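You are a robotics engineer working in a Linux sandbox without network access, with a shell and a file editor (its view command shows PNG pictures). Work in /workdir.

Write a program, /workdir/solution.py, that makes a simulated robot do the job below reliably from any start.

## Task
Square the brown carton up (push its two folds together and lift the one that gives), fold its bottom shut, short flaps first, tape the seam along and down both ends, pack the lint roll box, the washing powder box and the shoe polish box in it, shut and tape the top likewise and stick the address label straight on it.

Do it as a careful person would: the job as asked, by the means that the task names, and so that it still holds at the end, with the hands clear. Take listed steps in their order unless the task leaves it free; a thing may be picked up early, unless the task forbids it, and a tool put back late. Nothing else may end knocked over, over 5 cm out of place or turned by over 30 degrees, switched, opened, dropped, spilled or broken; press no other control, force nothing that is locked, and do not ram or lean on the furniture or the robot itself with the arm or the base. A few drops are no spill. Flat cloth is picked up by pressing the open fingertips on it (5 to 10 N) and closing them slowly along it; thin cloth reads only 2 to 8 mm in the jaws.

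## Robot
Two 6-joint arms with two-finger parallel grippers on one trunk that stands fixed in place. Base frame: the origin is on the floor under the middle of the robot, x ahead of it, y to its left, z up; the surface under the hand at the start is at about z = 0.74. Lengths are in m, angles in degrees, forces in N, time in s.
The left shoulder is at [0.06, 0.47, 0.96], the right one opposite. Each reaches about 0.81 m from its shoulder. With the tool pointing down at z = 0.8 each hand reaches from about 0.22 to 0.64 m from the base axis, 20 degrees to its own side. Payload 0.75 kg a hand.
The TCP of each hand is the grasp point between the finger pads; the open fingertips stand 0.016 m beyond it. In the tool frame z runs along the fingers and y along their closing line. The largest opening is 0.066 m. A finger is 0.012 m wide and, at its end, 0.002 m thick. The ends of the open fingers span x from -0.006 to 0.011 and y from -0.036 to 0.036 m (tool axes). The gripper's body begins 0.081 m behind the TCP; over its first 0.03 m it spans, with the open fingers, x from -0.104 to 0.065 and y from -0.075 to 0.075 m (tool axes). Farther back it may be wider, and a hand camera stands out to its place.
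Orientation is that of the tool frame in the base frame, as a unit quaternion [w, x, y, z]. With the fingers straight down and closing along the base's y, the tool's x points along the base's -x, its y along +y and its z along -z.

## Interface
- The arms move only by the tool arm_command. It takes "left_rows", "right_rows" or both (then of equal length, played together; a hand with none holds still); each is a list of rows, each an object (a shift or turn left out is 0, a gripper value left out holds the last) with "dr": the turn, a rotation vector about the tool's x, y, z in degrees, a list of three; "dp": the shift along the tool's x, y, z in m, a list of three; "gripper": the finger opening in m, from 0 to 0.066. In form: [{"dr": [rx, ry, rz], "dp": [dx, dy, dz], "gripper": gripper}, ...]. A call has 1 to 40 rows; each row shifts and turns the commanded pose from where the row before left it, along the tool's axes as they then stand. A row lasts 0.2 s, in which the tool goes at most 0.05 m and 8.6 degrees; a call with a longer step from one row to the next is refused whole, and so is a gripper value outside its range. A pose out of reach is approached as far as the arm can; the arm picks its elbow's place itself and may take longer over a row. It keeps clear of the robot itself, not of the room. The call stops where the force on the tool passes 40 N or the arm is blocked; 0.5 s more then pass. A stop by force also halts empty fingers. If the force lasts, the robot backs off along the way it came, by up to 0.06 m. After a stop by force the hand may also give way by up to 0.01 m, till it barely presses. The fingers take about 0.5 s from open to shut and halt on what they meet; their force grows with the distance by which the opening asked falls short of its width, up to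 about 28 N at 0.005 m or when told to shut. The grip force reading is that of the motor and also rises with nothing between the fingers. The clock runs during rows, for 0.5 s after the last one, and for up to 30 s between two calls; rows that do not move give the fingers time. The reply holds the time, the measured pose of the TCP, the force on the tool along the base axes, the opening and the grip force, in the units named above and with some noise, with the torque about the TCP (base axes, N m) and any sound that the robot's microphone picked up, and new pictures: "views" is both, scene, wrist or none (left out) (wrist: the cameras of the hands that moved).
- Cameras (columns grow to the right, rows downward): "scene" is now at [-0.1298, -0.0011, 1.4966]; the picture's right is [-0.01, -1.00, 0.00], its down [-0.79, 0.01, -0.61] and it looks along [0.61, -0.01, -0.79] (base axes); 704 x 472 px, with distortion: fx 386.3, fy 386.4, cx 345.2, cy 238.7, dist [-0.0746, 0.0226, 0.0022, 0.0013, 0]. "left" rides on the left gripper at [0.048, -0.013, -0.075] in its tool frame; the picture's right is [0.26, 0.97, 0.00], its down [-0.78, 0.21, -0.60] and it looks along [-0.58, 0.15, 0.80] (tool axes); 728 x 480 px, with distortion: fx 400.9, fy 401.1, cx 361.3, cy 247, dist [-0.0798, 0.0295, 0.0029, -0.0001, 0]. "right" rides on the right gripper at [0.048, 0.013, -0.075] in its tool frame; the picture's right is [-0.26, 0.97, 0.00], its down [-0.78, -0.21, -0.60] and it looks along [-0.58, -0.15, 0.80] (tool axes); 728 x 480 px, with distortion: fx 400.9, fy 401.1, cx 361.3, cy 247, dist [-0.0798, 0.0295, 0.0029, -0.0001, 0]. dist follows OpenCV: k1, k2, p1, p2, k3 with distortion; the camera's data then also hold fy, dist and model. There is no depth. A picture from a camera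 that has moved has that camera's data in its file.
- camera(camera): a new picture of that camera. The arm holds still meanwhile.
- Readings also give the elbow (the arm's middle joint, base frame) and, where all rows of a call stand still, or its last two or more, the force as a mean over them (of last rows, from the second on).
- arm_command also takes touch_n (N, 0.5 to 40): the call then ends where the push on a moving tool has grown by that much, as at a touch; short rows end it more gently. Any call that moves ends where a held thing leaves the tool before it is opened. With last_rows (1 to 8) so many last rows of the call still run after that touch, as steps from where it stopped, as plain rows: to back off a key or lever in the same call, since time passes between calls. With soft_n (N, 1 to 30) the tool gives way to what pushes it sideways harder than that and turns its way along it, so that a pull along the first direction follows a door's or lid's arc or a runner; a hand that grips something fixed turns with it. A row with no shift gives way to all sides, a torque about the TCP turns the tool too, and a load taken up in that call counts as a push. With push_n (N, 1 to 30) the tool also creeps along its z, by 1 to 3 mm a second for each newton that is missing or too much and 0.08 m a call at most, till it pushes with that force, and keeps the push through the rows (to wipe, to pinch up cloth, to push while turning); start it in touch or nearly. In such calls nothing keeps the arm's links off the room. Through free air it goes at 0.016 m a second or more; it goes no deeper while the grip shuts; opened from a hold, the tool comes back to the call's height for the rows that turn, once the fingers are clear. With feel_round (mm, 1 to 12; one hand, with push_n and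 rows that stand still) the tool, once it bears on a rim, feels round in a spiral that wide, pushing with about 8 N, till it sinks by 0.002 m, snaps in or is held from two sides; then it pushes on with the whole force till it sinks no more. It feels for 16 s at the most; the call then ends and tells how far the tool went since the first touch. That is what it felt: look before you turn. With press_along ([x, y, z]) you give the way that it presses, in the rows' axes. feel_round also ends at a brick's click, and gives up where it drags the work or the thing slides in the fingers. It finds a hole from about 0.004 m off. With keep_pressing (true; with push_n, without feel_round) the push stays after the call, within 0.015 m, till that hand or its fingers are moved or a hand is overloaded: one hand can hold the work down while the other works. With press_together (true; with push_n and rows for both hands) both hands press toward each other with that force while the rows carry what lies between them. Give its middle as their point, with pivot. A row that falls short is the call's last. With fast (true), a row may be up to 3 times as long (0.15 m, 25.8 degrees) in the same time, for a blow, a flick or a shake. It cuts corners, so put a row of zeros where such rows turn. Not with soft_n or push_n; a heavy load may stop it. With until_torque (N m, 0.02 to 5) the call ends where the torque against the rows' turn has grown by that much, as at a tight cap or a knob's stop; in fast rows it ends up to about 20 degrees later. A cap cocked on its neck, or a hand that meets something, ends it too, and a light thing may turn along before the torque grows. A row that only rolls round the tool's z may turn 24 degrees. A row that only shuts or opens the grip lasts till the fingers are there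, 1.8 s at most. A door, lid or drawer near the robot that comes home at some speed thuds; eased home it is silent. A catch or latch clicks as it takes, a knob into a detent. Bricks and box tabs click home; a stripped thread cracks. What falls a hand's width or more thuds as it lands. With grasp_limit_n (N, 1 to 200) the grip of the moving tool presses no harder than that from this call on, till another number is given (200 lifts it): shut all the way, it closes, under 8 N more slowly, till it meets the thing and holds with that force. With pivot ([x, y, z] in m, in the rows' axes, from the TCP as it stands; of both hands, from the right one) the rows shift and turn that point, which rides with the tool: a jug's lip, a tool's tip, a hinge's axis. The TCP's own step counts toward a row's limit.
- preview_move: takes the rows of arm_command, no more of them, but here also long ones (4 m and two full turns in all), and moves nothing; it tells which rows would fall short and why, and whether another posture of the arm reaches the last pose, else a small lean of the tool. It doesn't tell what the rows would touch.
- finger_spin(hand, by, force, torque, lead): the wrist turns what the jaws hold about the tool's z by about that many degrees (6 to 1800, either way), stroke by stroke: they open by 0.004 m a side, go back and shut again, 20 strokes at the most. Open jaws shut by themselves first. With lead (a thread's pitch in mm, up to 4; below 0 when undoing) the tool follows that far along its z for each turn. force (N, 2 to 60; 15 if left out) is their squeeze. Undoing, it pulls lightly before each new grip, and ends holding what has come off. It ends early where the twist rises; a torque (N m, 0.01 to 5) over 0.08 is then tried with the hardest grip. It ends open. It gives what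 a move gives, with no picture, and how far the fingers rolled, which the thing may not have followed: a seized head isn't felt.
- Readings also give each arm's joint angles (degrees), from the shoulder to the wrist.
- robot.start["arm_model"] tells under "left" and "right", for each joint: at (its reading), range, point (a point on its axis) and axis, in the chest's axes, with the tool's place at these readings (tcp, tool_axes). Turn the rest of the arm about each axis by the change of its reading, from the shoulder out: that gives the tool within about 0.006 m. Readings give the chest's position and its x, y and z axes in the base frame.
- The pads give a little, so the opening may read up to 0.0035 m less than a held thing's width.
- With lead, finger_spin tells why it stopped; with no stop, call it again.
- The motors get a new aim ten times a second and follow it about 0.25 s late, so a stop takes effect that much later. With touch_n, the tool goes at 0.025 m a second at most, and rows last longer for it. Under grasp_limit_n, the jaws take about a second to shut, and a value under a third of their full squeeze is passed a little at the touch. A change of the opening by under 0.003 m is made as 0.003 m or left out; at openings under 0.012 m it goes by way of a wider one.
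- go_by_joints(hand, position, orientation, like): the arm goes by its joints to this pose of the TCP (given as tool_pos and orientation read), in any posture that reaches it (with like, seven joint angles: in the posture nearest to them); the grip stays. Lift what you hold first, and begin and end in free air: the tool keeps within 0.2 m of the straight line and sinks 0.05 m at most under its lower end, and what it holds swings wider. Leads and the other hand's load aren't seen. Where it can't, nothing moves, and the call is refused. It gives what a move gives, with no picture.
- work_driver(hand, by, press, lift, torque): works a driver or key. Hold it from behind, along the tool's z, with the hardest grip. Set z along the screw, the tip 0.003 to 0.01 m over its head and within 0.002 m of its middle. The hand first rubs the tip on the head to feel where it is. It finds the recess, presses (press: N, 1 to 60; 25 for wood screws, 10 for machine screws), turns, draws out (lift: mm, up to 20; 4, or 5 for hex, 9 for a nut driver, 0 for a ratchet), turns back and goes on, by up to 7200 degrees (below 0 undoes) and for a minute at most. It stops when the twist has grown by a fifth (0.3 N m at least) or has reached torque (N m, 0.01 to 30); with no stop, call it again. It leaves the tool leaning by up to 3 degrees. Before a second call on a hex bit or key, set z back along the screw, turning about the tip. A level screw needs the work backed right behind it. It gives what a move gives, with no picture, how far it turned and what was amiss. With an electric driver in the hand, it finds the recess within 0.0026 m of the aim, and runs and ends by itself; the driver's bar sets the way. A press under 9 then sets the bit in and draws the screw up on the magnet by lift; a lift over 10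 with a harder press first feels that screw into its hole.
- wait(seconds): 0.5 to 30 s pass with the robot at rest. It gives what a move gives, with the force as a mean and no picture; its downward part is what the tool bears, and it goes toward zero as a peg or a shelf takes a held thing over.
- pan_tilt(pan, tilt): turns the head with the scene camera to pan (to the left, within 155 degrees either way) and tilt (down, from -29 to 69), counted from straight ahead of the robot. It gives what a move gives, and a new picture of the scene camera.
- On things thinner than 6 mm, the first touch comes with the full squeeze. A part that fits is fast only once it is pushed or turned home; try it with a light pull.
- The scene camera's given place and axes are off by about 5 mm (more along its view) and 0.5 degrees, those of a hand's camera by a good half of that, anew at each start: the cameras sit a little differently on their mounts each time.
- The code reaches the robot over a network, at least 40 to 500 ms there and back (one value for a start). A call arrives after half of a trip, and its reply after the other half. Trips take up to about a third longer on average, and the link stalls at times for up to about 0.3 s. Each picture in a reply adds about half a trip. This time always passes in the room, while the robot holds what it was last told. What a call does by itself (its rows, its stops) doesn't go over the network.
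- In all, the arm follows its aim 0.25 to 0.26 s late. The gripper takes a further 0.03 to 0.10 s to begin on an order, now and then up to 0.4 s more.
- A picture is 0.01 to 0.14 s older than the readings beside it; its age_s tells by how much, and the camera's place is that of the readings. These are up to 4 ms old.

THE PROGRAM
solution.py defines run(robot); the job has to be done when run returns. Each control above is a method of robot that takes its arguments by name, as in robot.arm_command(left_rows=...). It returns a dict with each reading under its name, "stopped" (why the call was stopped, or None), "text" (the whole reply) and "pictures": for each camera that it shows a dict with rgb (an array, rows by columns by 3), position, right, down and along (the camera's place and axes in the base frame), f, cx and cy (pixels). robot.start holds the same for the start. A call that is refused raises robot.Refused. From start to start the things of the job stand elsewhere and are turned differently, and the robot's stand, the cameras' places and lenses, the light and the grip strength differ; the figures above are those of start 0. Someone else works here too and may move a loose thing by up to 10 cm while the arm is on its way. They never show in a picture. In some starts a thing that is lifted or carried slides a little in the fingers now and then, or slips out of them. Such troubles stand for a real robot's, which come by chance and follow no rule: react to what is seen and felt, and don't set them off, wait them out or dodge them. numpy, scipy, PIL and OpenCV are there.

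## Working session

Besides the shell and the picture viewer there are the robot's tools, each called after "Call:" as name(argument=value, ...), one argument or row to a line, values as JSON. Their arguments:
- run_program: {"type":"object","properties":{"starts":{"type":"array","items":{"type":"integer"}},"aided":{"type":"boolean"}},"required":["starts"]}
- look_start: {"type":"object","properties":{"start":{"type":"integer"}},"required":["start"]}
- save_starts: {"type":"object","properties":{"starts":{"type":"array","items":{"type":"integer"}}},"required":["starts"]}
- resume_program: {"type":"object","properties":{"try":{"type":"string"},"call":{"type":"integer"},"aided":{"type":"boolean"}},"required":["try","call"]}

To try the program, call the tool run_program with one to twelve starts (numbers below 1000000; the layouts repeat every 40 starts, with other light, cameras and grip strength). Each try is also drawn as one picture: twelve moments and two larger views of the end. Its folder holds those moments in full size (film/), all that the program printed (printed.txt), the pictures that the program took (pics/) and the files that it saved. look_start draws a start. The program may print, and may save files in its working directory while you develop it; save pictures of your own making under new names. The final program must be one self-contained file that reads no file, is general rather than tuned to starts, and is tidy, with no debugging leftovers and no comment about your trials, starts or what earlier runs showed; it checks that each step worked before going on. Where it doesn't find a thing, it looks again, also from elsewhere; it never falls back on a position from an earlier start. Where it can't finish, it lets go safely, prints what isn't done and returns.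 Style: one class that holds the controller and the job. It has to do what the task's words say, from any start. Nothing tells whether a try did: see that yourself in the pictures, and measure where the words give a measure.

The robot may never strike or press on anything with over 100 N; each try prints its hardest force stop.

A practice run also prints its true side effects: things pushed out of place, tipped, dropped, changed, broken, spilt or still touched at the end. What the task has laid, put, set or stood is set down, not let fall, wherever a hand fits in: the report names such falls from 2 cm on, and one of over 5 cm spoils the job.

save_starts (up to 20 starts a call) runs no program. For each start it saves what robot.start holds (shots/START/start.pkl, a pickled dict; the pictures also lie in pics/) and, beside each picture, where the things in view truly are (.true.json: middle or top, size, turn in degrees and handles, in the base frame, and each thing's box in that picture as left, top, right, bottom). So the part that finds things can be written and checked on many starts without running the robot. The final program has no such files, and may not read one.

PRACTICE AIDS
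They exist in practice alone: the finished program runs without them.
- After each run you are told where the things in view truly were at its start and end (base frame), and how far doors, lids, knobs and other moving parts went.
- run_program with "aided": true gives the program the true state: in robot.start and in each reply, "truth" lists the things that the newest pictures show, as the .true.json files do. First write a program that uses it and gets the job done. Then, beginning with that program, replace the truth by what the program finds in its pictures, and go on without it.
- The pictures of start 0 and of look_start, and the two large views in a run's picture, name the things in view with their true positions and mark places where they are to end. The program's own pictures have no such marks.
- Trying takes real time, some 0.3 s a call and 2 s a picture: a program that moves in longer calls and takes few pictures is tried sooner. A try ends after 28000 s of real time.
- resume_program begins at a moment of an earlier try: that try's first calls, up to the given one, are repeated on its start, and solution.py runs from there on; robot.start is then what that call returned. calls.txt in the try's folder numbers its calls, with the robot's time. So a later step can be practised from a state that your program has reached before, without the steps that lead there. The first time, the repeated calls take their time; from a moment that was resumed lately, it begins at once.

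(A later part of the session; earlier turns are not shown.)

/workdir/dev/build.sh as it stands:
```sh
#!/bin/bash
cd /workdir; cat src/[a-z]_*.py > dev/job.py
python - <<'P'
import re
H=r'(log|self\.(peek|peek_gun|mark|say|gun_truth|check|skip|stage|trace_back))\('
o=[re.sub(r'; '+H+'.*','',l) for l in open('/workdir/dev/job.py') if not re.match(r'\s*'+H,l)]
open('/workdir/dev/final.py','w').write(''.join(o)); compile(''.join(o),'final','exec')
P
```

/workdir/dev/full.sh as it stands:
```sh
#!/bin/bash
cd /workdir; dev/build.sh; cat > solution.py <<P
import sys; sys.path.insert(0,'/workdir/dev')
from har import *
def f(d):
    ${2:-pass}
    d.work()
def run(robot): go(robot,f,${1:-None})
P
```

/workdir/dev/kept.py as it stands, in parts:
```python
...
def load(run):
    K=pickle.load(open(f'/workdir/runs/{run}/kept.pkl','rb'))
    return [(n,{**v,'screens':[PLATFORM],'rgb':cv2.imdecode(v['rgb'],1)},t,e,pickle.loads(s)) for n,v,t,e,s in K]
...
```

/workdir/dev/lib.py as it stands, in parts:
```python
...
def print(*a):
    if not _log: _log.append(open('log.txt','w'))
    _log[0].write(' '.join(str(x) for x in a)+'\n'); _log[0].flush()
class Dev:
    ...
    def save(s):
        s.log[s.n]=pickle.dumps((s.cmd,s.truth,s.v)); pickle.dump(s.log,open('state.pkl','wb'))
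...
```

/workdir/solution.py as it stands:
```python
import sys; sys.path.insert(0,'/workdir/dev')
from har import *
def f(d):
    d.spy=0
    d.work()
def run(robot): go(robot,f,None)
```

```bash
cd /workdir; sed -n '/STAGE4/,$p' runs/177_start71/log.txt | cut -c1-200 | head -170; ls runs/177_start71 | head -30
```

```text
== mark 262 STAGE4 t=516
least swing 34
refine gun [ 0.497 -0.324  1.381] [ 0.    -0.003 -0.496] 0.48291145020344695
pinch 0.0221
== mark 277 raised t=540
stayed [  0.382  -0.089 140.658  -4.256  90.     90.     90.     90.   ] 0.3170478348709729
#280 T KB=90 KT=-2 carton:[0.331, -0.143, 0.866] y-40 t90 fB=90 fT=4 lB=90 lw=88 rB=97
gun [33.833 -1.233  0.891 -0.016 -0.007] 0.4214692065546183
#283 T gun sw 33.3 play -0.2 grip [-0.009  0.003 -0.005] roller s,t,z [-0.162 -0.014  0.04 ] lean 14 C [ 0.38  -0.085] -40.0 90 w0.0218 N23 F5.4,-7.3 e [ 0 -2  0]
== mark 283 ready t=551
#286 r [ 0.562 -0.217  1.058] e[ 1  1 -1] F[-3 -6 -7] w0.024 q[ 13  30  54  38  81 -30] heard: rip
lead -0.001855923103824975 0.00038716371725930343
#287 r [ 0.562 -0.216  1.101] e[ 2 -2 -1] F[-6 -5 -8] w0.024 q[ 13  32  42  38  89 -24] heard: rip
lead 0.006417798051697126 0.0030319928630393456
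lead 0.02303796020761346 0.00411897865658864
#289 r [ 0.534 -0.192  1.11 ] e[ 0 -1  9] F[10  3  6] w0.022 q[ 19  25  50  32  84 -23] heard: rip
lead 0.0004073832208947547 -0.009240894311829811
lead 0.0004073832208947547 -0.009240894311829811
lead 5.250806615977399e-05 -0.005377647022052762
#291 r [ 0.486 -0.156  1.111] e[-1  2  5] F[6 3 7] w0.022 q[ 26  16  63  26  76 -19] heard: rip
== mark 291 half t=568
lead -0.002246763942023461 -0.005019788789296875
#298 r [ 0.429 -0.109  1.127] e[0 2 0] F[4 2 9] w0.022 q[41  9 69 10 69 -8] heard: rip
lead -0.0005300116548245479 0.00011246599635525434
#299 r [ 0.35  -0.045  1.136] e[-2  1 -1] F[-1 -5  4] w0.022 q[ 63   9  69 -19  70  11] heard: rip, rip
lead -0.004403841501167028 0.0013212481107835183
== mark 300 edge t=591
lead -0.0020239945618349517 -0.0022375024704519852
lead -0.002269258097760725 -0.002367434307277816
lead -0.003089469699500909 -0.002109902168543454
lead 0.007784797576800699 -0.011608957513656093
#308 r [0.188 0.085 1.057] e[ 1 -1  7] F[-1  4 -6] w0.024 q[ 93  36  46 -46  88  30] heard: snap
fallen ((array([ 0.492, -0.325,  1.496]), 0), np.float64(0.43206384701382405)) ((array([ 0.492, -0.326,  1.338]), 0), np.float64(0.43107845088060337)) ((array([ 0.491, -0.324, 13.006]), -90), np.float
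#321 T KB=90 KT=-2 carton:[0.333, -0.141, 0.866] y-40 t90 fB=90 gun:[0.559, -0.255, 1.08] y100 t102 lB=90 lw=88 rB=97
carton [  0.383  -0.087 140.494  -3.738  90.     90.     90.     90.   ] 0.3056534805244348
#325 T KB=90 KT=-2 carton:[0.333, -0.141, 0.866] y-40 t90 fB=90 lB=90 lw=88 rB=97
tape [0.75 0.75 0.   1.  ]
stayed [  0.384  -0.087 140.391  -3.774  90.     90.     90.     90.   ] 0.2732165307057831
#334 T KB=90 carton:[0.333, -0.141, 0.866] y-40 t90 fB=90 lB=90 lw=88 rB=97
press [ 0.937  2.878 -5.643]
least swing 34
refine gun [ 0.493 -0.329  1.048] [ 0.001 -0.003 -0.449] 0.4824693281476241
pinch 0.022
== mark 349 raised t=697
stayed [  0.386  -0.083 140.387  -4.075  90.     90.     90.     90.   ] 0.3363821937944896
#352 T KB=90 carton:[0.336, -0.135, 0.866] y-40 t90 fB=90 fT=-2 lB=90 lw=88 rB=97
gun [32.366 -1.529  0.061 -0.015 -0.005] 0.37113746102817496
#355 T gun sw 31.6 play 0.3 grip [-0.009  0.003 -0.003] roller s,t,z [-0.161 -0.019  0.044] lean 15 C [ 0.385 -0.077] -40.0 90 w0.0218 N23 F4.7,-8.4 e [ 0 -1 -1]
== mark 355 ready t=708
#358 r [ 0.561 -0.218  1.057] e[0 2 0] F[-1 -4 -5] w0.024 q[ 13  29  56  39  80 -32] heard: rip
lead -0.003217884793323765 -0.0012671564675114932
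#359 r [ 0.562 -0.217  1.098] e[ 2 -1  2] F[-5 -4 -7] w0.024 q[ 13  31  44  38  88 -25] heard: rip
lead 0.0050737481926956315 0.00021897612736651584
lead 0.022481368832608973 0.0022546840790757527
#361 r [ 0.533 -0.193  1.109] e[-1  0 10] F[11  3  5] w0.022 q[ 19  25  51  32  84 -23] heard: rip
lead -0.0011855206933053934 -0.010463413205423933
lead -0.0011855206933053934 -0.010463413205423933
lead -0.0008047724750266471 -0.007845260649269215
#363 r [ 0.485 -0.156  1.107] e[-2  3  5] F[7 2 6] w0.022 q[ 26  16  65  28  74 -21] heard: rip, rip
== mark 363 half t=725
lead -0.0035745849923640217 -0.005885038377642565
#370 r [ 0.428 -0.107  1.123] e[0 1 2] F[5 3 8] w0.023 q[41  9 70 11 68 -9] heard: rip, rip
lead -4.7847990133985995e-05 -0.0016218460280336688
#371 r [ 0.349 -0.04   1.135] e[ 0 -1 -4] F[-2 -5  6] w0.022 q[ 63  10  67 -18  71  10] heard: rip
lead 9.144467275258684e-06 0.0038238720433413087
#372 r [0.293 0.005 1.126] e[0 0 3] F[ 0 -7 -1] w0.022 q[ 77  18  60 -35  80  18] heard: rip
== mark 372 edge t=748
lead -0.0015377723086443065 -0.002944259044660086
lead -0.0028046525094622267 -0.0022078841128900517
lead -0.001875077888015561 -0.002036326272617933
lead 0.0023217447542350183 -0.003580358843343595
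lead 0.0059617623157767015 -0.011577534249539528
#379 r [0.156 0.088 1.026] e[-2 -1  6] F[-5 14 -4] w0.024 q[101  46  49 -72  95  25] heard: snap, rip
#380 r [0.155 0.086 1.   ] e[-1  1 -2] F[-3  5 -1] w0.024 q[101  47  54 -72  94  31] heard: rip
#382 r [ 0.533 -0.251  1.155] e[1 1 7] F[-6 -1 -8] w0.022 q[ 13   9  70  32  68 -37] heard: snap
fallen ((array([ 0.489, -0.323,  2.244]), 0), np.float64(0.440445625421116)) ((array([ 0.489, -0.324,  2.087]), 0), np.float64(0.43733327913091313)) ((array([ 0.488, -0.322, 13.722]), -90), np.float64
#394 T KB=90 carton:[0.334, -0.137, 0.866] y-40 t90 fB=90 gun:[0.489, -0.322, 0.769] y3 t0 lB=90 lw=88 rB=97
carton [  0.385  -0.085 139.901  -3.962  90.     90.     90.     90.   ] 0.31179044313921145
#398 T KB=90 carton:[0.334, -0.137, 0.866] y-40 t90 fB=90 lB=90 lw=88 rB=97
tape [0.85 0.85 0.6  1.  ]
stayed [  0.385  -0.085 140.179  -3.678  90.     90.     90.     90.   ] 0.27165184871145787
#407 T KB=90 carton:[0.334, -0.137, 0.866] y-40 t90 fB=90 lB=90 lw=88 rB=97
press [-0.754  3.066 -5.734]
least swing 34
refine gun [ 0.49  -0.327  1.677] [ 0.001 -0.004 -0.567] 0.47294042184567114
pinch 0.0221
== mark 423 raised t=856
stayed [  0.386  -0.082 139.884  -4.17   90.     90.     90.     90.   ] 0.3275772278845284
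#426 T KB=90 carton:[0.335, -0.134, 0.866] y-41 t90 fB=90 lB=90 lw=88 rB=97
gun [33.062 -1.37   0.227 -0.016 -0.005] 0.37375355656657233
#429 T gun sw 33.0 play -0.0 grip [-0.01   0.003 -0.003] roller s,t,z [-0.162 -0.015  0.041] lean 15 C [ 0.385 -0.077] -41.0 90 w0.0218 N22 F4.9,-8.3 e [ 0  0 -1]
== mark 429 ready t=868
#432 r [ 0.563 -0.217  1.059] e[ 0  2 -1] F[-5 -5 -6] w0.024 q[ 13  30  55  39  81 -31] heard: rip
lead -0.0032890251653979615 -0.00038641258697486025
#433 r [ 0.563 -0.214  1.103] e[ 2 -3 -2] F[-8 -4 -8] w0.023 q[ 14  32  41  38  89 -23] heard: rip
lead 0.007539030657491162 0.004007103834460901
lead 0.02248752865639801 0.004289613733414938
#435 r [ 0.536 -0.191  1.112] e[-2 -1  9] F[11  3  4] w0.022 q[ 19  26  48  31  85 -23] heard: rip
lead -0.0030446023349920627 -0.009510637144397538
lead -0.0030446023349920627 -0.009510637144397538
lead -0.0023616263177303697 -0.006982611477294454
#437 r [ 0.488 -0.152  1.109] e[-2  1  6] F[8 3 6] w0.022 q[ 27  17  63  27  75 -19] heard: rip
== mark 437 half t=885
lead -0.0035122907130528094 -0.006879443042974387
#444 r [ 0.431 -0.105  1.125] e[-1  1  1] F[6 3 8] w0.022 q[41 10 68 10 69 -8] heard: rip
lead -0.0020163784347915783 -0.0008591970181053288
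#445 r [ 0.353 -0.037  1.136] e[-1  0 -2] F[-1 -4  3] w0.022 q[ 63  12  65 -19  72  11] heard: rip, rip
lead -0.001842968563419713 0.002491223054515601
#446 r [0.296 0.007 1.127] e[-1  0  3] F[ 0 -6 -1] w0.022 q[ 77  19  58 -35  80  19] heard: rip
== mark 446 edge t=908
lead -0.0016050518410866688 -0.0024756385492558097
lead -0.003161170914155111 -0.0003020545472624536
lead -0.0019646231523537125 -0.0006160417463997869
lead 0.007710046964493322 -0.010717275627977585
#453 r [0.158 0.091 1.027] e[-1  2  5] F[-5 14 -6] w0.024 q[101  48  46 -72  96  24] heard: snap, rip
#454 r [0.159 0.091 1.001] e[-1  2 -2] F[-3  4 -2] w0.024 q[101  49  50 -72  95  29] heard: rip
#456 r [ 0.536 -0.25   1.157] e[-2  2  7] F[-6 -1 -8] w0.022 q[ 14  10  68  31  69 -35] heard: snap
fallen ((array([ 0.488, -0.323,  0.235]), 0), np.float64(0.43754370064135073)) ((array([ 0.489, -0.323,  0.131]), 0), np.float64(0.43654087423345295)) ((array([ 0.488, -0.319, 13.051]), -90), np.float
#468 T KB=90 carton:[0.334, -0.135, 0.866] y-41 t90 fB=90 gun:[0.489, -0.321, 0.769] y1 t0 lB=90 lw=88 rB=97
carton [  0.385  -0.083 139.689  -4.     90.     90.     90.     90.   ] 0.3135349020493278
#472 T KB=90 carton:[0.334, -0.135, 0.866] y-41 t90 fB=90 lB=90 lw=88 rB=97
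tape [0.85 0.85 0.6  1.  ]
Stopped: the tape doesn't cover the seam and both ends. Not done: tape the bottom, turn it over, pack the boxes, fold the top, tape the top, stick the label on
tape < work
== mark 477 FAILED t=981
calls.txt
film
film.png
kept.pkl
lags.pkl
log.txt
marks.pkl
pics
printed.txt
solution.py
```

```bash
cd /workdir; ls runs/177_start71/pics | tail -30; cat dev/har.py | head -150
```

```text
432_scene.json
432_scene.png
433_scene.json
433_scene.png
434_scene.json
434_scene.png
438_right.json
438_right.png
442_scene.json
442_scene.png
451_right.json
451_right.png
452_scene.json
452_scene.png
461_scene.json
461_scene.png
463_scene.json
463_scene.png
464_left.json
464_left.png
504_scene.json
504_scene.png
507_scene.json
507_scene.png
508_scene.json
508_scene.png
509_scene.json
509_scene.png
513_right.json
513_right.png
import sys,pickle,re,glob,traceback,os,time
sys.path.insert(0,'/workdir/dev')
import job
from job import *
np.set_printoptions(precision=3,suppress=True,linewidth=220)
_f=[]
def log(*a):
    if not _f: _f.append(open('log.txt','w'))
    _f[0].write(' '.join(str(x) for x in a)+'\n'); _f[0].flush()
job.log=log; job.print=log
class Dev(Packer):
    verbose=0; n=0; done=0; until=10; spy=1
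    def __init__(s,robot,resume=None):
        s.truth={}; s.lags=[]; s.marks={}; s.kept=[]
        super().__init__(robot)
        if resume:
            s.marks=pickle.load(open(f'/workdir/runs/{resume[0]}/marks.pkl','rb')); st=pickle.loads(s.marks[resume[1]]); s.__dict__.update(st); s.marks={k:v for k,v in s.marks.items() if k<=resume[1]}
            if s.gun_home is None: s.gun_home=s.things['gun']
            if 'left_tool_pos' in robot.start: assert np.abs(np.subtract(robot.start['right_tool_pos'],s.reading['right_tool_pos'])).max()<.003,'resume mismatch'
    def mark(s,name=''):
        st={k:v for k,v in s.__dict__.items() if k not in ('robot','marks','verbose','lags','kept','until','spy','once')}; st['reading']={k:v for k,v in s.reading.items() if k!='pictures'}
        s.marks[s.n]=pickle.dumps(st); pickle.dump(s.marks,open('marks.pkl','wb')); log(f'== mark {s.n} {name} t={s.reading["time"]:.0f}')
    def call(s,control,**a):
        try: r=super().call(control,**a)
        except s.robot.Refused as e: log('REFUSED',control,e); raise
        except GunDropped: s.n+=1; log('GUN DROPPED',s.heard); s.mark('DROPPED'); raise
        s.n+=1
        if r.get('pictures'):
            for t in r.get('truth') or []:
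                s.truth[t['name'].replace('brown carton ','')]=t
                if t['name'].endswith('wall') and 'now' in t and 'left wall' in s.truth: s.truth['left wall']={**s.truth['left wall'],'now':180-t['now'] if 'back' in t['name'] else t['now']}
        x=[l for l in r['text'].split('\n') if l and not re.match(r'(time|left_|right_|chest|head pan|(left|right) joints allow|stops so|picture)',l)]
        x=[l[:150] for l in x if control in ('arm_command','wait') or r['stopped']]
        if control=='arm_command':
            for h in HANDS:
                if h+'_rows' in a: s.lags.append((h,s.aim_joints[h],s.aim_joints[h]-s.joints(h),s.drag[h],s.trim[h],s.aim[h][2]))
        if x or (s.verbose and control=='arm_command'): log(f'#{s.n}',*[s.brief(h) for h in HANDS if h+'_rows' in a],*x)
        return r
    def brief(s,h):
        return f"{h[0]} {s.point(h)} e{((s.aim[h][0]-s.pose(h)[0])*1000).round().astype(int)} F{np.round(s.reading[h+'_force']).astype(int)} w{s.width(h):.3f} q{s.joints(h).round().astype(int)}"
    def shoot(s,camera,head=None):
        v=super().shoot(camera,head); s.kept.append((s.n,{**v,'rgb':cv2.imencode('.jpg',v['rgb'],[cv2.IMWRITE_JPEG_QUALITY,97,cv2.IMWRITE_JPEG_SAMPLING_FACTOR,cv2.IMWRITE_JPEG_SAMPLING_FACTOR_444])[1]},dict(s.truth),dict(s.error),pickle.dumps((s.carton,s.things,s.wood)))); return v
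    def say(s,*names):
        o=[]
        for n,t in s.truth.items():
            if 'now' in t and (n=='left wall' or 'flap' in n and abs(t['now'])>1.5): o.append(''.join(w[0] if i!=1 or w=='wall' else w[0].upper() for i,w in enumerate(n.replace('back','Kback').split()[:2]))+f"={t['now']:.0f}")
            elif n in ('brown carton',)+names: o.append(f"{n.split()[-1]}:{t.get('centre',t.get('top'))} y{t['yaw']:.0f} t{t.get('tilt')}")
        log(f'#{s.n} T',' '.join(sorted(o)))
    def check(s):
        o=[]
        for n,p in s.things.items():
            t=s.truth.get({'gun':'red tape gun','label':'address label','flat':'inside'}.get(n,n))
            if not t or not s.blocks_of(n): continue
            c=vec(*t['top'][:2],0)+turn(Z,t['yaw'])@vec(.075,.045,0) if n=='flat' else t['centre']
            o.append(f"{n[:4]} {(p[0]-c[0])*1000:.0f},{(p[1]-c[1])*1000:.0f},{wrap(p[2]-t['yaw']-90*(n not in('flat','gun')),180):.0f}")
        log('err',*o)
    def gun_truth(s):
        g=s.truth['red tape gun']; p,R,_=s.pose('right'); v=R.T@(np.array(g['centre'])-g['handles'][0]); o=R.T@(np.array(g['centre'])-p)
        sw=np.degrees(np.arctan2(v[0],v[2])); ln=np.degrees(np.arcsin(v[1]/np.linalg.norm(v)))+10.25
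        A=gun_in_hand((sw,ln,0,0,0))[1]; rol=p+R@(o+A@ROLLER); c=s.truth['brown carton']; a=heading(c['yaw']+180); a=a*np.sign(a@heading(s.carton[2])); r=np.cross(Z,a)
        m=np.array(c['centre']); m=m-r*.076*np.sign((m-s.rim()[0])@r); m[2]=s.rim()[0][2]
        log(f'#{s.n} T gun sw {sw:.1f} play {ln:.1f} grip',(-A.T@o-GRIP).round(3),'roller s,t,z',vec((rol-m)@a,(rol-m)@r,(rol-m)[2]),f'lean {np.degrees(np.arcsin((R@A)[:,0]@a)):.0f}','C',m[:2],c['yaw'],c.get('tilt'),f"w{s.width('right')} N{s.reading['right_finger_force']:.0f} F{np.dot(s.reading['right_force'],a):.1f},{s.reading['right_force'][2]:.1f}",'e',((s.aim['right'][0]-p)*1000).round().astype(int))
    def peek_gun(s):
        if s.spy: s.shoot('scene'); s.gun_truth()
    once=0
    def taped(s): return super().taped() or s.once
    def skip(s,l): del l[s.until:]; del l[:s.done]
    def stage(s): s.done+=1; s.mark(f'STAGE{s.done}')
    def trace_back(s): log(' < '.join(f.name for f in traceback.extract_tb(sys.exc_info()[2])[::-1])); s.peek(*GOODS,'address label','red tape gun'); s.mark('FAILED')
    def peek(s,*names,head=None):
        if s.spy: s.shoot('scene',head); s.say(*names)
def find_mark(st):
    F=[]
    for lg in sorted(glob.glob('/workdir/runs/*/log.txt'),reverse=True):
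        for n,t in re.findall(r'== mark (\d+) \S* t=(\d+)',open(lg).read()):
            if abs(int(t)-st['time'])<15:
                r=pickle.loads(pickle.load(open(lg[:-7]+'marks.pkl','rb'))[int(n)])['reading']
                F.append((max(np.abs(np.subtract(st[h+'_tool_pos'],r[h+'_tool_pos'])).max() for h in HANDS)+abs(r['time']-st['time'])*2e-4+len(F)*1e-7,lg,int(n)))
    e,lg,n=min(F); log('resumed',lg,n,round(e,4)); return lg.split('/')[3],n
def go(robot,f,resume=None):
    if resume is None and robot.start['time']>5: resume=find_mark(robot.start)
    d=Dev(robot,resume)
    try: f(d)
    except BaseException: log(''.join(traceback.format_exc().splitlines(True)[-7:]))
    pickle.dump(d.kept,open('kept.pkl','wb')); pickle.dump(d.lags,open('lags.pkl','wb'))
```

```bash
cd /workdir; cat > tmp/v.py <<'E'
from PIL import Image
import glob
fs=sorted(glob.glob('runs/177_start71/pics/*_scene.png'))
print([f.split('/')[-1][:3] for f in fs][-40:])
E
python tmp/v.py; grep -n "" runs/177_start71/calls.txt | sed -n '300,330p' | cut -c1-120; cat dev/f1.py | head -30
```

```text
['112', '131', '138', '161', '167', '181', '188', '197', '203', '216', '221', '231', '242', '259', '266', '277', '288', '302', '311', '313', '354', '357', '358', '359', '367', '376', '385', '387', '429', '432', '433', '434', '442', '452', '461', '463', '504', '507', '508', '509']
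300:300 590.8 s arm_command
301:301 594.5 s arm_command
302:302 595.5 s arm_command
303:303 596.5 s arm_command
304:304 599.8 s arm_command
305:305 600.9 s arm_command
306:306 602.3 s arm_command
307:307 604.1 s arm_command
308:308 607.4 s arm_command
309:309 614.3 s arm_command
310:310 617.2 s arm_command
311:311 620.5 s arm_command
312:312 625.4 s arm_command
313:313 626.2 s go_by_joints
314:314 633.5 s arm_command
315:315 634.9 s arm_command
316:316 636.6 s arm_command
317:317 638.1 s arm_command
318:318 639.1 s arm_command
319:319 645.4 s arm_command
320:320 646.2 s go_by_joints
321:321 647.6 s pan_tilt
322:322 653.6 s arm_command
323:323 654.4 s go_by_joints
324:324 654.5 s camera
325:325 655.0 s camera
326:326 655.3 s camera
327:327 657.4 s arm_command
328:328 661.7 s arm_command
329:329 662.5 s go_by_joints
330:330 662.6 s camera
from off import *
k=state('174_start79',581); K=load('174_start79')
i=[x[0] for x in K].index(581); v,t,c=getview('174_start79',i); m=carton_model(k.height,k.lower)
for p in (c,fit([v],m,c,(0.02, 0.02, 10, 2, 8, 8, 8, 8),'card')[0]):
    faces=np.array(m(p)[0]); centres, normals = faces.mean(1), np.cross(faces[:, 1] - faces[:, 0], faces[:, 2] - faces[:, 1])
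    facing = ((centres - centres.mean(0)) * normals).sum(1) * ((v["place"] - centres) * normals).sum(1) > 0
    print(np.where(facing)[0],[round(float(likeness({'colour':sample(v['colour'],project(v,np.r_[.3*f+.7*f.mean(0),.8*f+.2*f.mean(0)]))},'card').mean()),2) for f in faces])
```

```bash
cd /workdir; cat > tmp/v.py <<'E'
from PIL import Image
ims=[Image.open(f'runs/177_start71/pics/{n}_scene.png').crop((250,150,560,400)).resize((775,625),Image.LANCZOS) for n in (357,432)]
W=Image.new('RGB',(1550,625))
for i,m in enumerate(ims): W.paste(m,(775*i,0))
W.save('tmp/m.png')
E
python tmp/v.py; dev/full.sh "('177_start71',283)" "d.spy=1; d.lay_tape(); d.put_gun_back(); d.restore_gun(); d.taped(); return"
```

```text
(no output)
```

View /workdir/tmp/m.png

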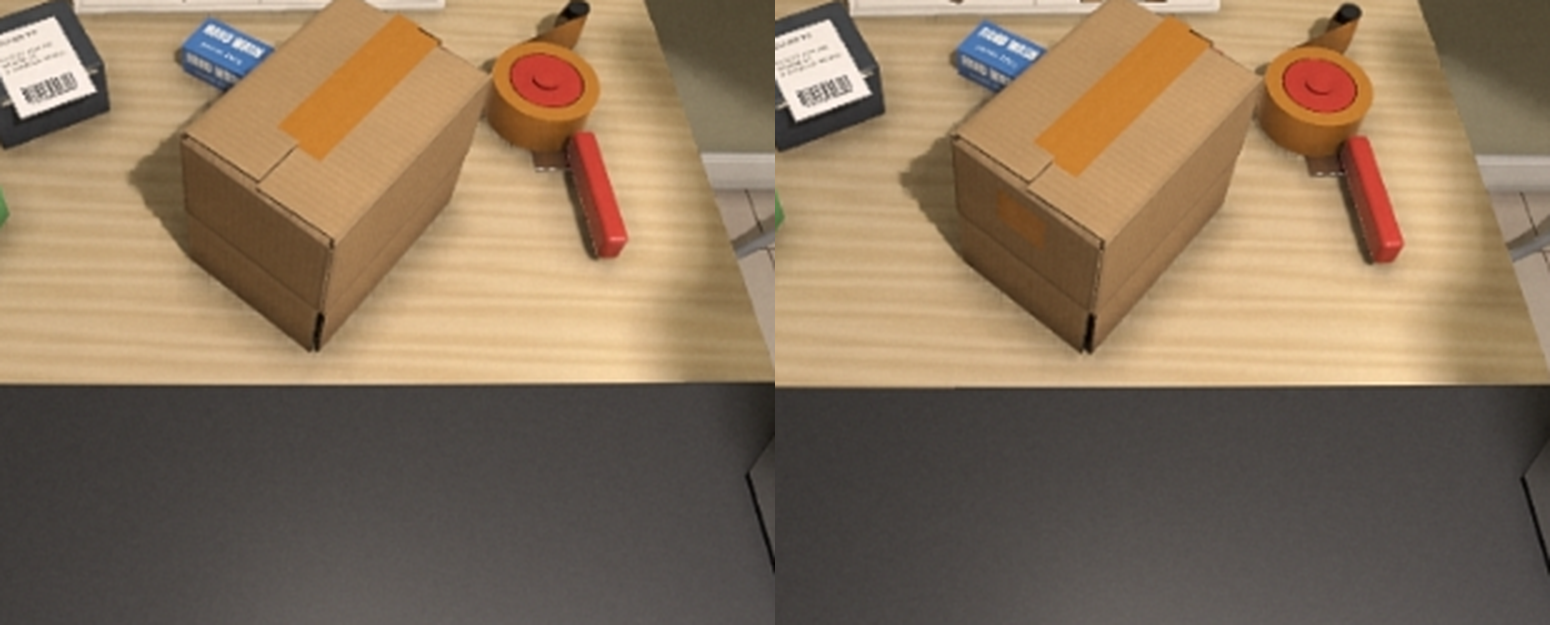

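Call:
resume_program(
  try="177_start71",
  call=283,
  aided=true,
)

```text
start 71: the program ran to its end; ended at 667 s after 65 calls; force stops 0; side effects: none; picture: runs/178_start71/film.png
truly, at the start (base frame, m): brown carton middle [0.311, -0.043, 0.742], turned -63.0 degrees; lint roll box middle [0.362, 0.263, 0.763], turned -115.0 degrees; brown carton inside top [0.271, -0.063, 0.818], turned -63.0 degrees; washing powder box middle [0.587, 0.008, 0.76], turned 146.0 degrees; shoe polish box middle [0.594, -0.18, 0.758], turned 145.0 degrees; address label middle [0.526, 0.194, 0.815], turned -63.0 degrees; brown carton left top flap middle [0.371, 0.027, 0.748], turned to 0.0 degrees (shut 90.0, open 0.0); brown carton left wall middle [0.295, -0.011, 0.748], turned to 2.0 degrees (shut 90.0, open 0.0); brown carton front top flap middle [0.39, -0.003, 0.742], turned to 0.0 degrees (shut 90.0, open 0.0); brown carton front bottom flap middle [0.231, -0.082, 0.742], turned to 0.0 degrees (shut 90.0, open 0.0); brown carton left bottom flap middle [0.219, -0.049, 0.748], turned to 0.0 degrees (shut 90.0, open 0.0); brown carton back bottom flap middle [0.298, -0.217, 0.751], turned to 0.0 degrees (shut 90.0, open 0.0); brown carton back wall middle [0.378, -0.177, 0.751], turned to 178.0 degrees (shut 90.0, open 0.0); label feeder middle [0.549, 0.206, 0.777], turned -63.0 degrees; brown carton back top flap middle [0.457, -0.137, 0.751], turned to 0.0 degrees (shut 90.0, open 0.0); red tape gun middle [0.497, -0.319, 0.769], turned 2.0 degrees
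truly, at the end (base frame, m): brown carton middle [0.333, -0.141, 0.866], turned -40.0 degrees; lint roll box middle [0.362, 0.263, 0.763], turned -115.0 degrees; brown carton inside top [0.382, -0.082, 0.911], turned -40.0 degrees; washing powder box middle [0.587, 0.008, 0.76], turned 146.0 degrees; shoe polish box middle [0.594, -0.18, 0.758], turned 145.0 degrees; address label middle [0.526, 0.194, 0.815], turned -63.0 degrees; brown carton right wall middle [0.47, -0.156, 0.866], turned to 87.7 degrees (shut 90.0, open 0.0); brown carton right bottom flap middle [0.442, -0.131, 0.909], turned to 96.8 degrees (shut 90.0, open 0.0); brown carton right top flap middle [0.47, -0.156, 0.782], turned to 0.3 degrees (shut 90.0, open 0.0); red tape gun middle [0.492, -0.324, 0.769], turned 1.0 degrees; brown carton front bottom flap middle [0.357, -0.112, 0.917], turned to 90.3 degrees (shut 90.0, open 0.0); brown carton back bottom flap middle [0.411, -0.056, 0.917], turned to 90.3 degrees (shut 90.0, open 0.0); brown carton back wall middle [0.436, -0.027, 0.866], turned to 92.3 degrees (shut 90.0, open 0.0); brown carton front top flap middle [0.334, -0.14, 0.778], turned to 1.9 degrees (shut 90.0, open 0.0); brown carton left bottom flap middle [0.327, -0.038, 0.913], turned to 90.0 degrees (shut 90.0, open 0.0); brown carton back top flap middle [0.436, -0.027, 0.778], turned to 0.4 degrees (shut 90.0, open 0.0)
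truly, parts that move: brown carton left top flap turns from 90 (shut) to 0 (open) degrees: 0 at the start, 0 to 0 on the way, -0 at the end; brown carton left wall turns from 90 (shut) to 0 (open) degrees: 2 at the start, 2 to 135 on the way, 87.7 at the end; brown carton front top flap turns from 90 (shut) to 0 (open) degrees: 0 at the start, -3.9 to 4.4 on the way, 1.9 at the end; brown carton front bottom flap turns from 90 (shut) to 0 (open) degrees: 0 at the start, -1.9 to 90.6 on the way, 90.3 at the end; brown carton left bottom flap turns from 90 (shut) to 0 (open) degrees: 0 at the start, -12.1 to 98.7 on the way, 90 at the end; brown carton back bottom flap turns from 90 (shut) to 0 (open) degrees: 0 at the start, -22.1 to 90.3 on the way, 90.3 at the end; brown carton back wall turns from 90 (shut) to 0 (open) degrees: 178 at the start, 45 to 178 on the way, 92.3 at the end; brown carton back top flap turns from 90 (shut) to 0 (open) degrees: 0 at the start, -2 to 6 on the way, 0.4 at the end
```

```bash
cd /workdir; cut -c1-200 runs/178_start71/log.txt | sed 's/ C \[.*\] / /' | head -70; sed -n '/^def gun_in_hand/,/^$/p' src/*.py; grep -n "^SEAM\|^ON_TOP\|^TAIL\|^ROLLER\|^GRIP\|^SLIP" src/*.py
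```

```text
#285 T gun sw 33.5 play -0.5 grip [-0.01   0.004 -0.005] roller s,t,z [-0.16  -0.006 -0.041] lean 19 -40.0 90 w0.0218 N23 F5.9,-8.0 e [ 0  0 -3]
#287 r [ 0.562 -0.218  1.058] e[ 1  1 -1] F[-5 -6 -7] w0.024 q[ 13  29  55  39  81 -31] heard: rip
#288 T gun sw 33.6 play -7.4 grip [-0.01   0.004 -0.005] roller s,t,z [-0.13  -0.    -0.045] lean 18 -40.0 90 w0.0238 N23 F-0.3,-6.6 e [ 1  1 -1]
lead -0.0017949654676746784 0.0004411352520422296
#289 r [ 0.561 -0.214  1.103] e[ 3 -3 -3] F[-7 -3 -6] w0.024 q[ 14  32  42  37  89 -23] heard: rip
#290 T gun sw 33.8 play -7.8 grip [-0.01   0.004 -0.006] roller s,t,z [-0.129 -0.001 -0.001] lean 17 -40.0 90 w0.0237 N24 F3.5,-6.0 e [ 3 -3 -3]
lead 0.007622531378871139 0.005780837939154515
#291 r [ 0.556 -0.202  1.115] e[  8 -15   0] F[4 2 0] w0.022 q[ 15  34  36  37  92 -20] heard: rip
#292 T gun sw 34.3 play -0.2 grip [-0.012  0.004 -0.006] roller s,t,z [-0.09  -0.002  0.026] lean 25 -40.0 90 w0.0218 N23 F-1.8,0.3 e [  8 -15   0]
lead 0.022545917079342306 0.004599711990567107
#293 r [ 0.535 -0.192  1.111] e[-1 -1  9] F[-2 -1 -3] w0.022 q[ 19  26  49  32  85 -23] heard: rip
#294 T gun sw 33.7 play 0.5 grip [-0.012  0.004 -0.007] roller s,t,z [-0.083  0.004  0.011] lean 20 -40.0 90 w0.0218 N22 F0.8,-2.9 e [-1 -1  9]
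lead -0.00022641484104046755 -0.008988932612824935
lead -0.00022641484104046755 -0.008988932612824935
#296 T gun sw 34.1 play 1.5 grip [-0.012  0.003 -0.006] roller s,t,z [-0.081  0.003  0.011] lean 21 -40.0 90 w0.0218 N23 F-5.6,7.6 e [-1  0  6]
lead -0.001104136772457321 -0.005542640149327677
#297 r [ 0.487 -0.155  1.112] e[-1  2  4] F[8 2 6] w0.022 q[ 26  16  63  26  76 -19] heard: rip
#298 T gun sw 33.9 play 2.6 grip [-0.011  0.003 -0.007] roller s,t,z [-0.026  0.006  0.011] lean 19 -40.0 90 w0.0222 N23 F-4.8,6.1 e [-1  2  4]
== mark 298 half t=569
lead -0.0030356181803588935 -0.004788113346981815
#305 r [ 0.429 -0.108  1.127] e[0 1 0] F[5 4 9] w0.022 q[41 10 69 10 69 -8] heard: rip, rip
#306 T gun sw 33.8 play 3.1 grip [-0.01   0.002 -0.008] roller s,t,z [0.013 0.006 0.011] lean 9 -40.0 90 w0.0224 N23 F-1.7,8.8 e [0 1 0]
lead 0.0005856378796306609 0.0001507312843784525
#307 r [ 0.35  -0.044  1.136] e[-2  0 -1] F[-1 -4  4] w0.022 q[ 63  10  68 -19  70  11] heard: rip, rip
#308 T gun sw 35.7 play 0.7 grip [-0.01   0.001 -0.008] roller s,t,z [0.041 0.012 0.01 ] lean -12 -40.0 90 w0.0217 N23 F-2.2,3.7 e [-2  0 -1]
lead -0.0035624749437649745 0.0011185789407076874
#310 T gun sw 35.3 play 0.1 grip [-0.009 -0.001 -0.009] roller s,t,z [0.064 0.015 0.011] lean -25 -40.0 90 w0.0218 N22 F-2.7,-0.7 e [-1  0  3]
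== mark 310 edge t=593
lead -0.0021368757741200665 -0.0026303360071266157
#311 r [0.208 0.054 1.095] e[-2  0  3] F[ 2 -8 -1] w0.022 q[ 93  30  56 -57  88  26] heard: rip
#312 T gun sw 35.4 play -1.3 grip [-0.011 -0.002 -0.01 ] roller s,t,z [0.093 0.015 0.011] lean -47 -40.0 90 w0.0218 N24 F-6.4,-0.8 e [-2  0  3]
lead -0.0036309648909370303 -0.0011826585604817197
#314 T gun sw 35.9 play -0.8 grip [-0.01  -0.002 -0.009] roller s,t,z [0.104 0.016 0.01 ] lean -46 -40.0 90 w0.0218 N23 F-6.1,-1.5 e [-2  0  3]
lead -0.003145049919464527 -0.0015060331314005193
#316 T gun sw 35.0 play 0.7 grip [-0.01  -0.002 -0.01 ] roller s,t,z [ 0.126  0.016 -0.002] lean -43 -40.0 90 w0.0218 N23 F-4.9,-6.0 e [ 3 -1  7]
lead 0.006990177037288526 -0.010340281105074123
#318 T gun sw 35.2 play 1.4 grip [-0.011 -0.003 -0.01 ] roller s,t,z [ 0.136  0.014 -0.02 ] lean -57 -40.0 90 w0.0217 N23 F-8.3,-5.7 e [-1  1 -3]
#320 r [0.156 0.085 1.033] e[-2  1  1] F[ 0 -3 -4] w0.024 q[101  46  50 -72  96  26] heard: snap, rip
#321 T gun sw 37.8 play 8.1 grip [-0.012 -0.003 -0.01 ] roller s,t,z [ 0.124  0.023 -0.026] lean -57 -40.0 90 w0.0243 N23 F-1.9,-3.9 e [-2  1  1]
#323 T gun sw 39.2 play 9.0 grip [-0.013 -0.002 -0.01 ] roller s,t,z [ 0.124  0.027 -0.058] lean -57 -40.0 90 w0.0243 N23 F4.2,-2.4 e [-4  1 -2]
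#325 T gun sw 36.7 play 7.2 grip [-0.011 -0.001 -0.011] roller s,t,z [ 0.199  0.021 -0.061] lean -25 -40.0 90 w0.0238 N24 F4.3,-4.4 e [ 0 -2  6]
#326 r [ 0.537 -0.252  1.159] e[-2  1  5] F[-7 -2 -9] w0.022 q[ 13  10  68  31  69 -36] heard: snap
#332 T KB=90 carton:[0.333, -0.141, 0.866] y-40 t90 fB=90 fT=2 gun:[0.493, -0.319, 0.775] y2 t2 lB=90 lw=88 rB=97
fallen ((array([ 0.492, -0.327,  0.4  ]), 0), np.float64(0.4382752703752454)) ((array([ 0.491, -0.325,  1.182]), 0), np.float64(0.43046000059483885)) ((array([ 0.491, -0.324, 12.42 ]), -90), np.float6
#339 T KB=90 carton:[0.333, -0.141, 0.866] y-40 t90 fB=90 fT=2 gun:[0.493, -0.319, 0.775] y2 t2 lB=90 lw=88 rB=97
carton [  0.383  -0.088 140.212  -3.786  90.     90.     90.     90.   ] 0.29734963252097024
#343 T KB=90 carton:[0.333, -0.141, 0.866] y-40 t90 fB=90 fT=2 lB=90 lw=88 rB=97
tape [0.85 0.85 0.65 1.  ]
def gun_in_hand(p):
    """The gun's origin and axes in the tool's: p is its swing, lean and twist in the jaws and its slip along x and z."""
    axes = (turn(Z, p[1]) @ turn(X, p[2]) @ turn(Y, p[0] - 90) @ DOWN @ turn(Z, 180)).T
    return -axes @ (GRIP + vec(p[3], 0, p[4])), axes

src/c_things.py:18:GRIP, ROLLER_RADIUS, ON_TOP, TAIL = vec(-0.066, -0.018, -0.003), 0.0125, 0.0115, -0.052
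src/c_things.py:21:SEAM = ((-0.16, 0.035, 15), (-0.16, TAIL, 18), (-0.126, 0.015, 18), (0, ON_TOP, 4), (0.11, ON_TOP, -45), (0.145, -0.006, -50), (0.145, -0.018, -63))
```

```bash
cd /workdir/dev; cat tp.py; cat > f1.py <<'E'
from off import *
K=load('178_start71')
for x in K[:20]:
    g=x[2].get('red tape gun'); print(x[0],g['tilt'],g['yaw'],np.round(x[3]['right'],2) if 'right' in x[3] else None)
E
python f1.py; python tp.py 177; grep -h "^least\|^gun \[" ../runs/17[2-7]_*/log.txt | cut -c1-40 | paste -s | sed 's/least/\nleast/g' | cut -c1-100
```

```text
import re,glob,sys
for f in sorted(glob.glob(f'/workdir/runs/{sys.argv[1]}*/log.txt')):
    s=open(f).read()
    for m in re.finditer(r'\ngun \[(.*?)\].*?\ntape \[(.*?)\]',s,re.S):
        b=m[0]
        if ' half ' not in b or ' edge ' not in b: continue
        a,r=b.split(' half ')[-2:]; mid,end=r.split(' edge ')
        L=lambda t:[round(float(x)*1000) for x in re.findall(r'lead \S+ (\S+)',t)]
        E=lambda t:[F.split()[2] for F in re.findall(r' r \[.*?\] e\[.*?\] F\[(.*?)\]',t)]
        print(f[14:26],'sw',m[1].split()[0][:4],L(a)[-1],L(mid),L(end),'F',E(a)[-1],*E(mid),m[2].replace('. ',''))
285 91 138.0 [-0.88  0.31 -0.04  1.44  0.62 -1.1  -0.   -0.   -0.01 -0.18 -0.03 -0.07]
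288 90 142.0 [-0.88  0.31 -0.04  1.44  0.62 -1.1  -0.   -0.   -0.01 -0.18 -0.03 -0.07]
290 90 143.0 [-0.88  0.31 -0.04  1.44  0.62 -1.1  -0.   -0.   -0.01 -0.18 -0.03 -0.07]
292 89 143.0 [-0.88  0.31 -0.04  1.44  0.62 -1.1  -0.   -0.   -0.01 -0.18 -0.03 -0.07]
294 89 144.0 [-0.88  0.31 -0.04  1.44  0.62 -1.1  -0.   -0.   -0.01 -0.18 -0.03 -0.07]
296 89 143.0 [-0.88  0.31 -0.04  1.44  0.62 -1.1  -0.   -0.   -0.01 -0.18 -0.03 -0.07]
298 89 143.0 [-0.88  0.31 -0.04  1.44  0.62 -1.1  -0.   -0.   -0.01 -0.18 -0.03 -0.07]
306 90 142.0 [-0.88  0.31 -0.04  1.44  0.62 -1.1  -0.   -0.   -0.01 -0.18 -0.03 -0.07]
308 89 -43.0 [-0.88  0.31 -0.04  1.44  0.62 -1.1  -0.   -0.   -0.01 -0.18 -0.03 -0.07]
310 90 -41.0 [-0.88  0.31 -0.04  1.44  0.62 -1.1  -0.   -0.   -0.01 -0.18 -0.03 -0.07]
312 92 -35.0 [-0.88  0.31 -0.04  1.44  0.62 -1.1  -0.   -0.   -0.01 -0.18 -0.03 -0.07]
314 92 -35.0 [-0.88  0.31 -0.04  1.44  0.62 -1.1  -0.   -0.   -0.01 -0.18 -0.03 -0.07]
316 93 -35.0 [-0.88  0.31 -0.04  1.44  0.62 -1.1  -0.   -0.   -0.01 -0.18 -0.03 -0.07]
318 94 -33.0 [-0.88  0.31 -0.04  1.44  0.62 -1.1  -0.   -0.   -0.01 -0.18 -0.03 -0.07]
321 99 -34.0 [-0.88  0.31 -0.04  1.44  0.62 -1.1  -0.   -0.   -0.01 -0.18 -0.03 -0.07]
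323 101 -35.0 [-0.88  0.31 -0.04  1.44  0.62 -1.1  -0.   -0.   -0.01 -0.18 -0.03 -0.07]
325 93 -39.0 [-0.88  0.31 -0.04  1.44  0.62 -1.1  -0.   -0.   -0.01 -0.18 -0.03 -0.07]
332 2 2.0 [-0.88  0.31 -0.04  1.44  0.62 -1.1  -0.   -0.   -0.01 -0.18 -0.03 -0.07]
339 2 2.0 [-0.88  0.31 -0.04  1.44  0.62 -1.1  -0.   -0.   -0.01 -0.18 -0.03 -0.07]
342 0 1.0 [-0.88  0.31 -0.04  1.44  0.62 -1.1  -0.   -0.   -0.01 -0.18 -0.03 -0.07]
177_start119 sw 34.2 -3 [-4, -3, -5] [-5, -4, -4, -9] F 4 5 -4 -4 1111.
177_start119 sw 34.6 -3 [-4, -2, -4] [-5, -4, -4, -11] F 6 5 1 0 1111.
177_start65/ sw 33.4 -4 [-3, -1, -2] [-3, -4, -3, -10] F 7 8 1 0 1111.
177_start65/ sw 34.4 -3 [-4, -3, -4] [-5, -4, -4, -5, -13] F 4 5 1 1 1111.
177_start66/ sw 29.5 -3 [-4, -2, 0] [-3, -1, -5, -9] F 7 8 3 -2 1111.
177_start66/ sw 26.5 -8 [-9, -2, 6] [-4, -4, -4, -11] F 2 5 10 -1 1111.
177_start69/ sw 32.0 -4 [-3, -2, -3] [-4, -3, -3, -10] F 7 8 3 -1 1111.
177_start69/ sw 34.8 -4 [-3, -2, -3] [-4, -3, -3, -11] F 5 7 2 1 1111.
177_start70/ sw 34.8 -5 [-3, -1, 0] [-1, 0, -8] F 7 8 2 0 1111.
177_start70/ sw 34.0 -5 [-4, 0, 0] [-1, -1, -1, -11] F 6 7 3 2 1111.
177_start71/ sw 33.8 -5 [-5, 0, 1] [-2, -2, -2, -12] F 7 9 4 0.75 0.75 0  1 
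177_start71/ sw 32.3 -8 [-6, -2, 4] [-3, -2, -2, -4, -12] F 6 8 6 -1 0.85 0.85 0.6  1 
177_start71/ sw 33.0 -7 [-7, -1, 2] [-2, 0, -1, -11] F 6 8 3 -1 0.85 0.85 0.6  1 

least swing 28	gun [34.988 -0.31   0.11  -0.011 -0.005]	
least swing 28	gun [34.203  1.409  0.886 -0.017 -0.002]	
least swing 28	gun [34.06   1.237  0.416 -0.016 -0.002]	
least swing 28	gun [31.255 -0.176  0.612 -0.02  -0.002]	
least swing 28	gun [32.835 -0.071  0.134 -0.02  -0.003]	
least swing 28	gun [36.179 -2.531 -1.349 -0.013 -0.007]	
least swing 28	gun [34.71  -1.941  0.247 -0.011 -0.005]	
least swing 28	gun [35.435 -3.007 -0.703 -0.014 -0.008]	
least swing 28	gun [35.401 -2.071 -1.32  -0.014 -0.007]	
least swing 28	gun [35.109 -0.091  0.517 -0.012 -0.005]	
least swing 28	gun [34.953  0.32   0.525 -0.013 -0.005]	
least swing 34	gun [31.612 -0.754 -0.671 -0.017  0.001]	
least swing 34	gun [32.519  0.201 -0.992 -0.017 -0.001]	
least swing 28	gun [34.686  1.076  0.578 -0.012 -0.005]	
least swing 28	gun [34.219  2.482 -0.156 -0.013 -0.004]	
least swing 28	gun [34.683  1.759 -0.319 -0.012 -0.004]	
least swing 28	gun [33.462  0.498 -0.394 -0.012  0.002]	
least swing 28	gun [34.471  1.634 -0.202 -0.013  0.001]	
least swing 31	gun [29.507 -1.212 -0.444 -0.018  0.   ]	
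least swing 28	gun [26.571 -1.17   0.347 -0.01   0.011]	
least swing 28	gun [32.097  0.448  0.279 -0.014 -0.001]	
least swing 28	gun [34.879  0.622 -0.135 -0.012 -0.004]	
least swing 34	gun [34.826 -1.519  1.039 -0.013 -0.008]	
least swing 31	gun [34.06  -1.384  1.049 -0.012 -0.007]	
least swing 34	gun [33.833 -1.233  0.891 -0.016 -0.007]	
least swing 34	gun [32.366 -1.529  0.061 -0.015 -0.005]	
least swing 34	gun [33.062 -1.37   0.227 -0.016 -0.005]
```

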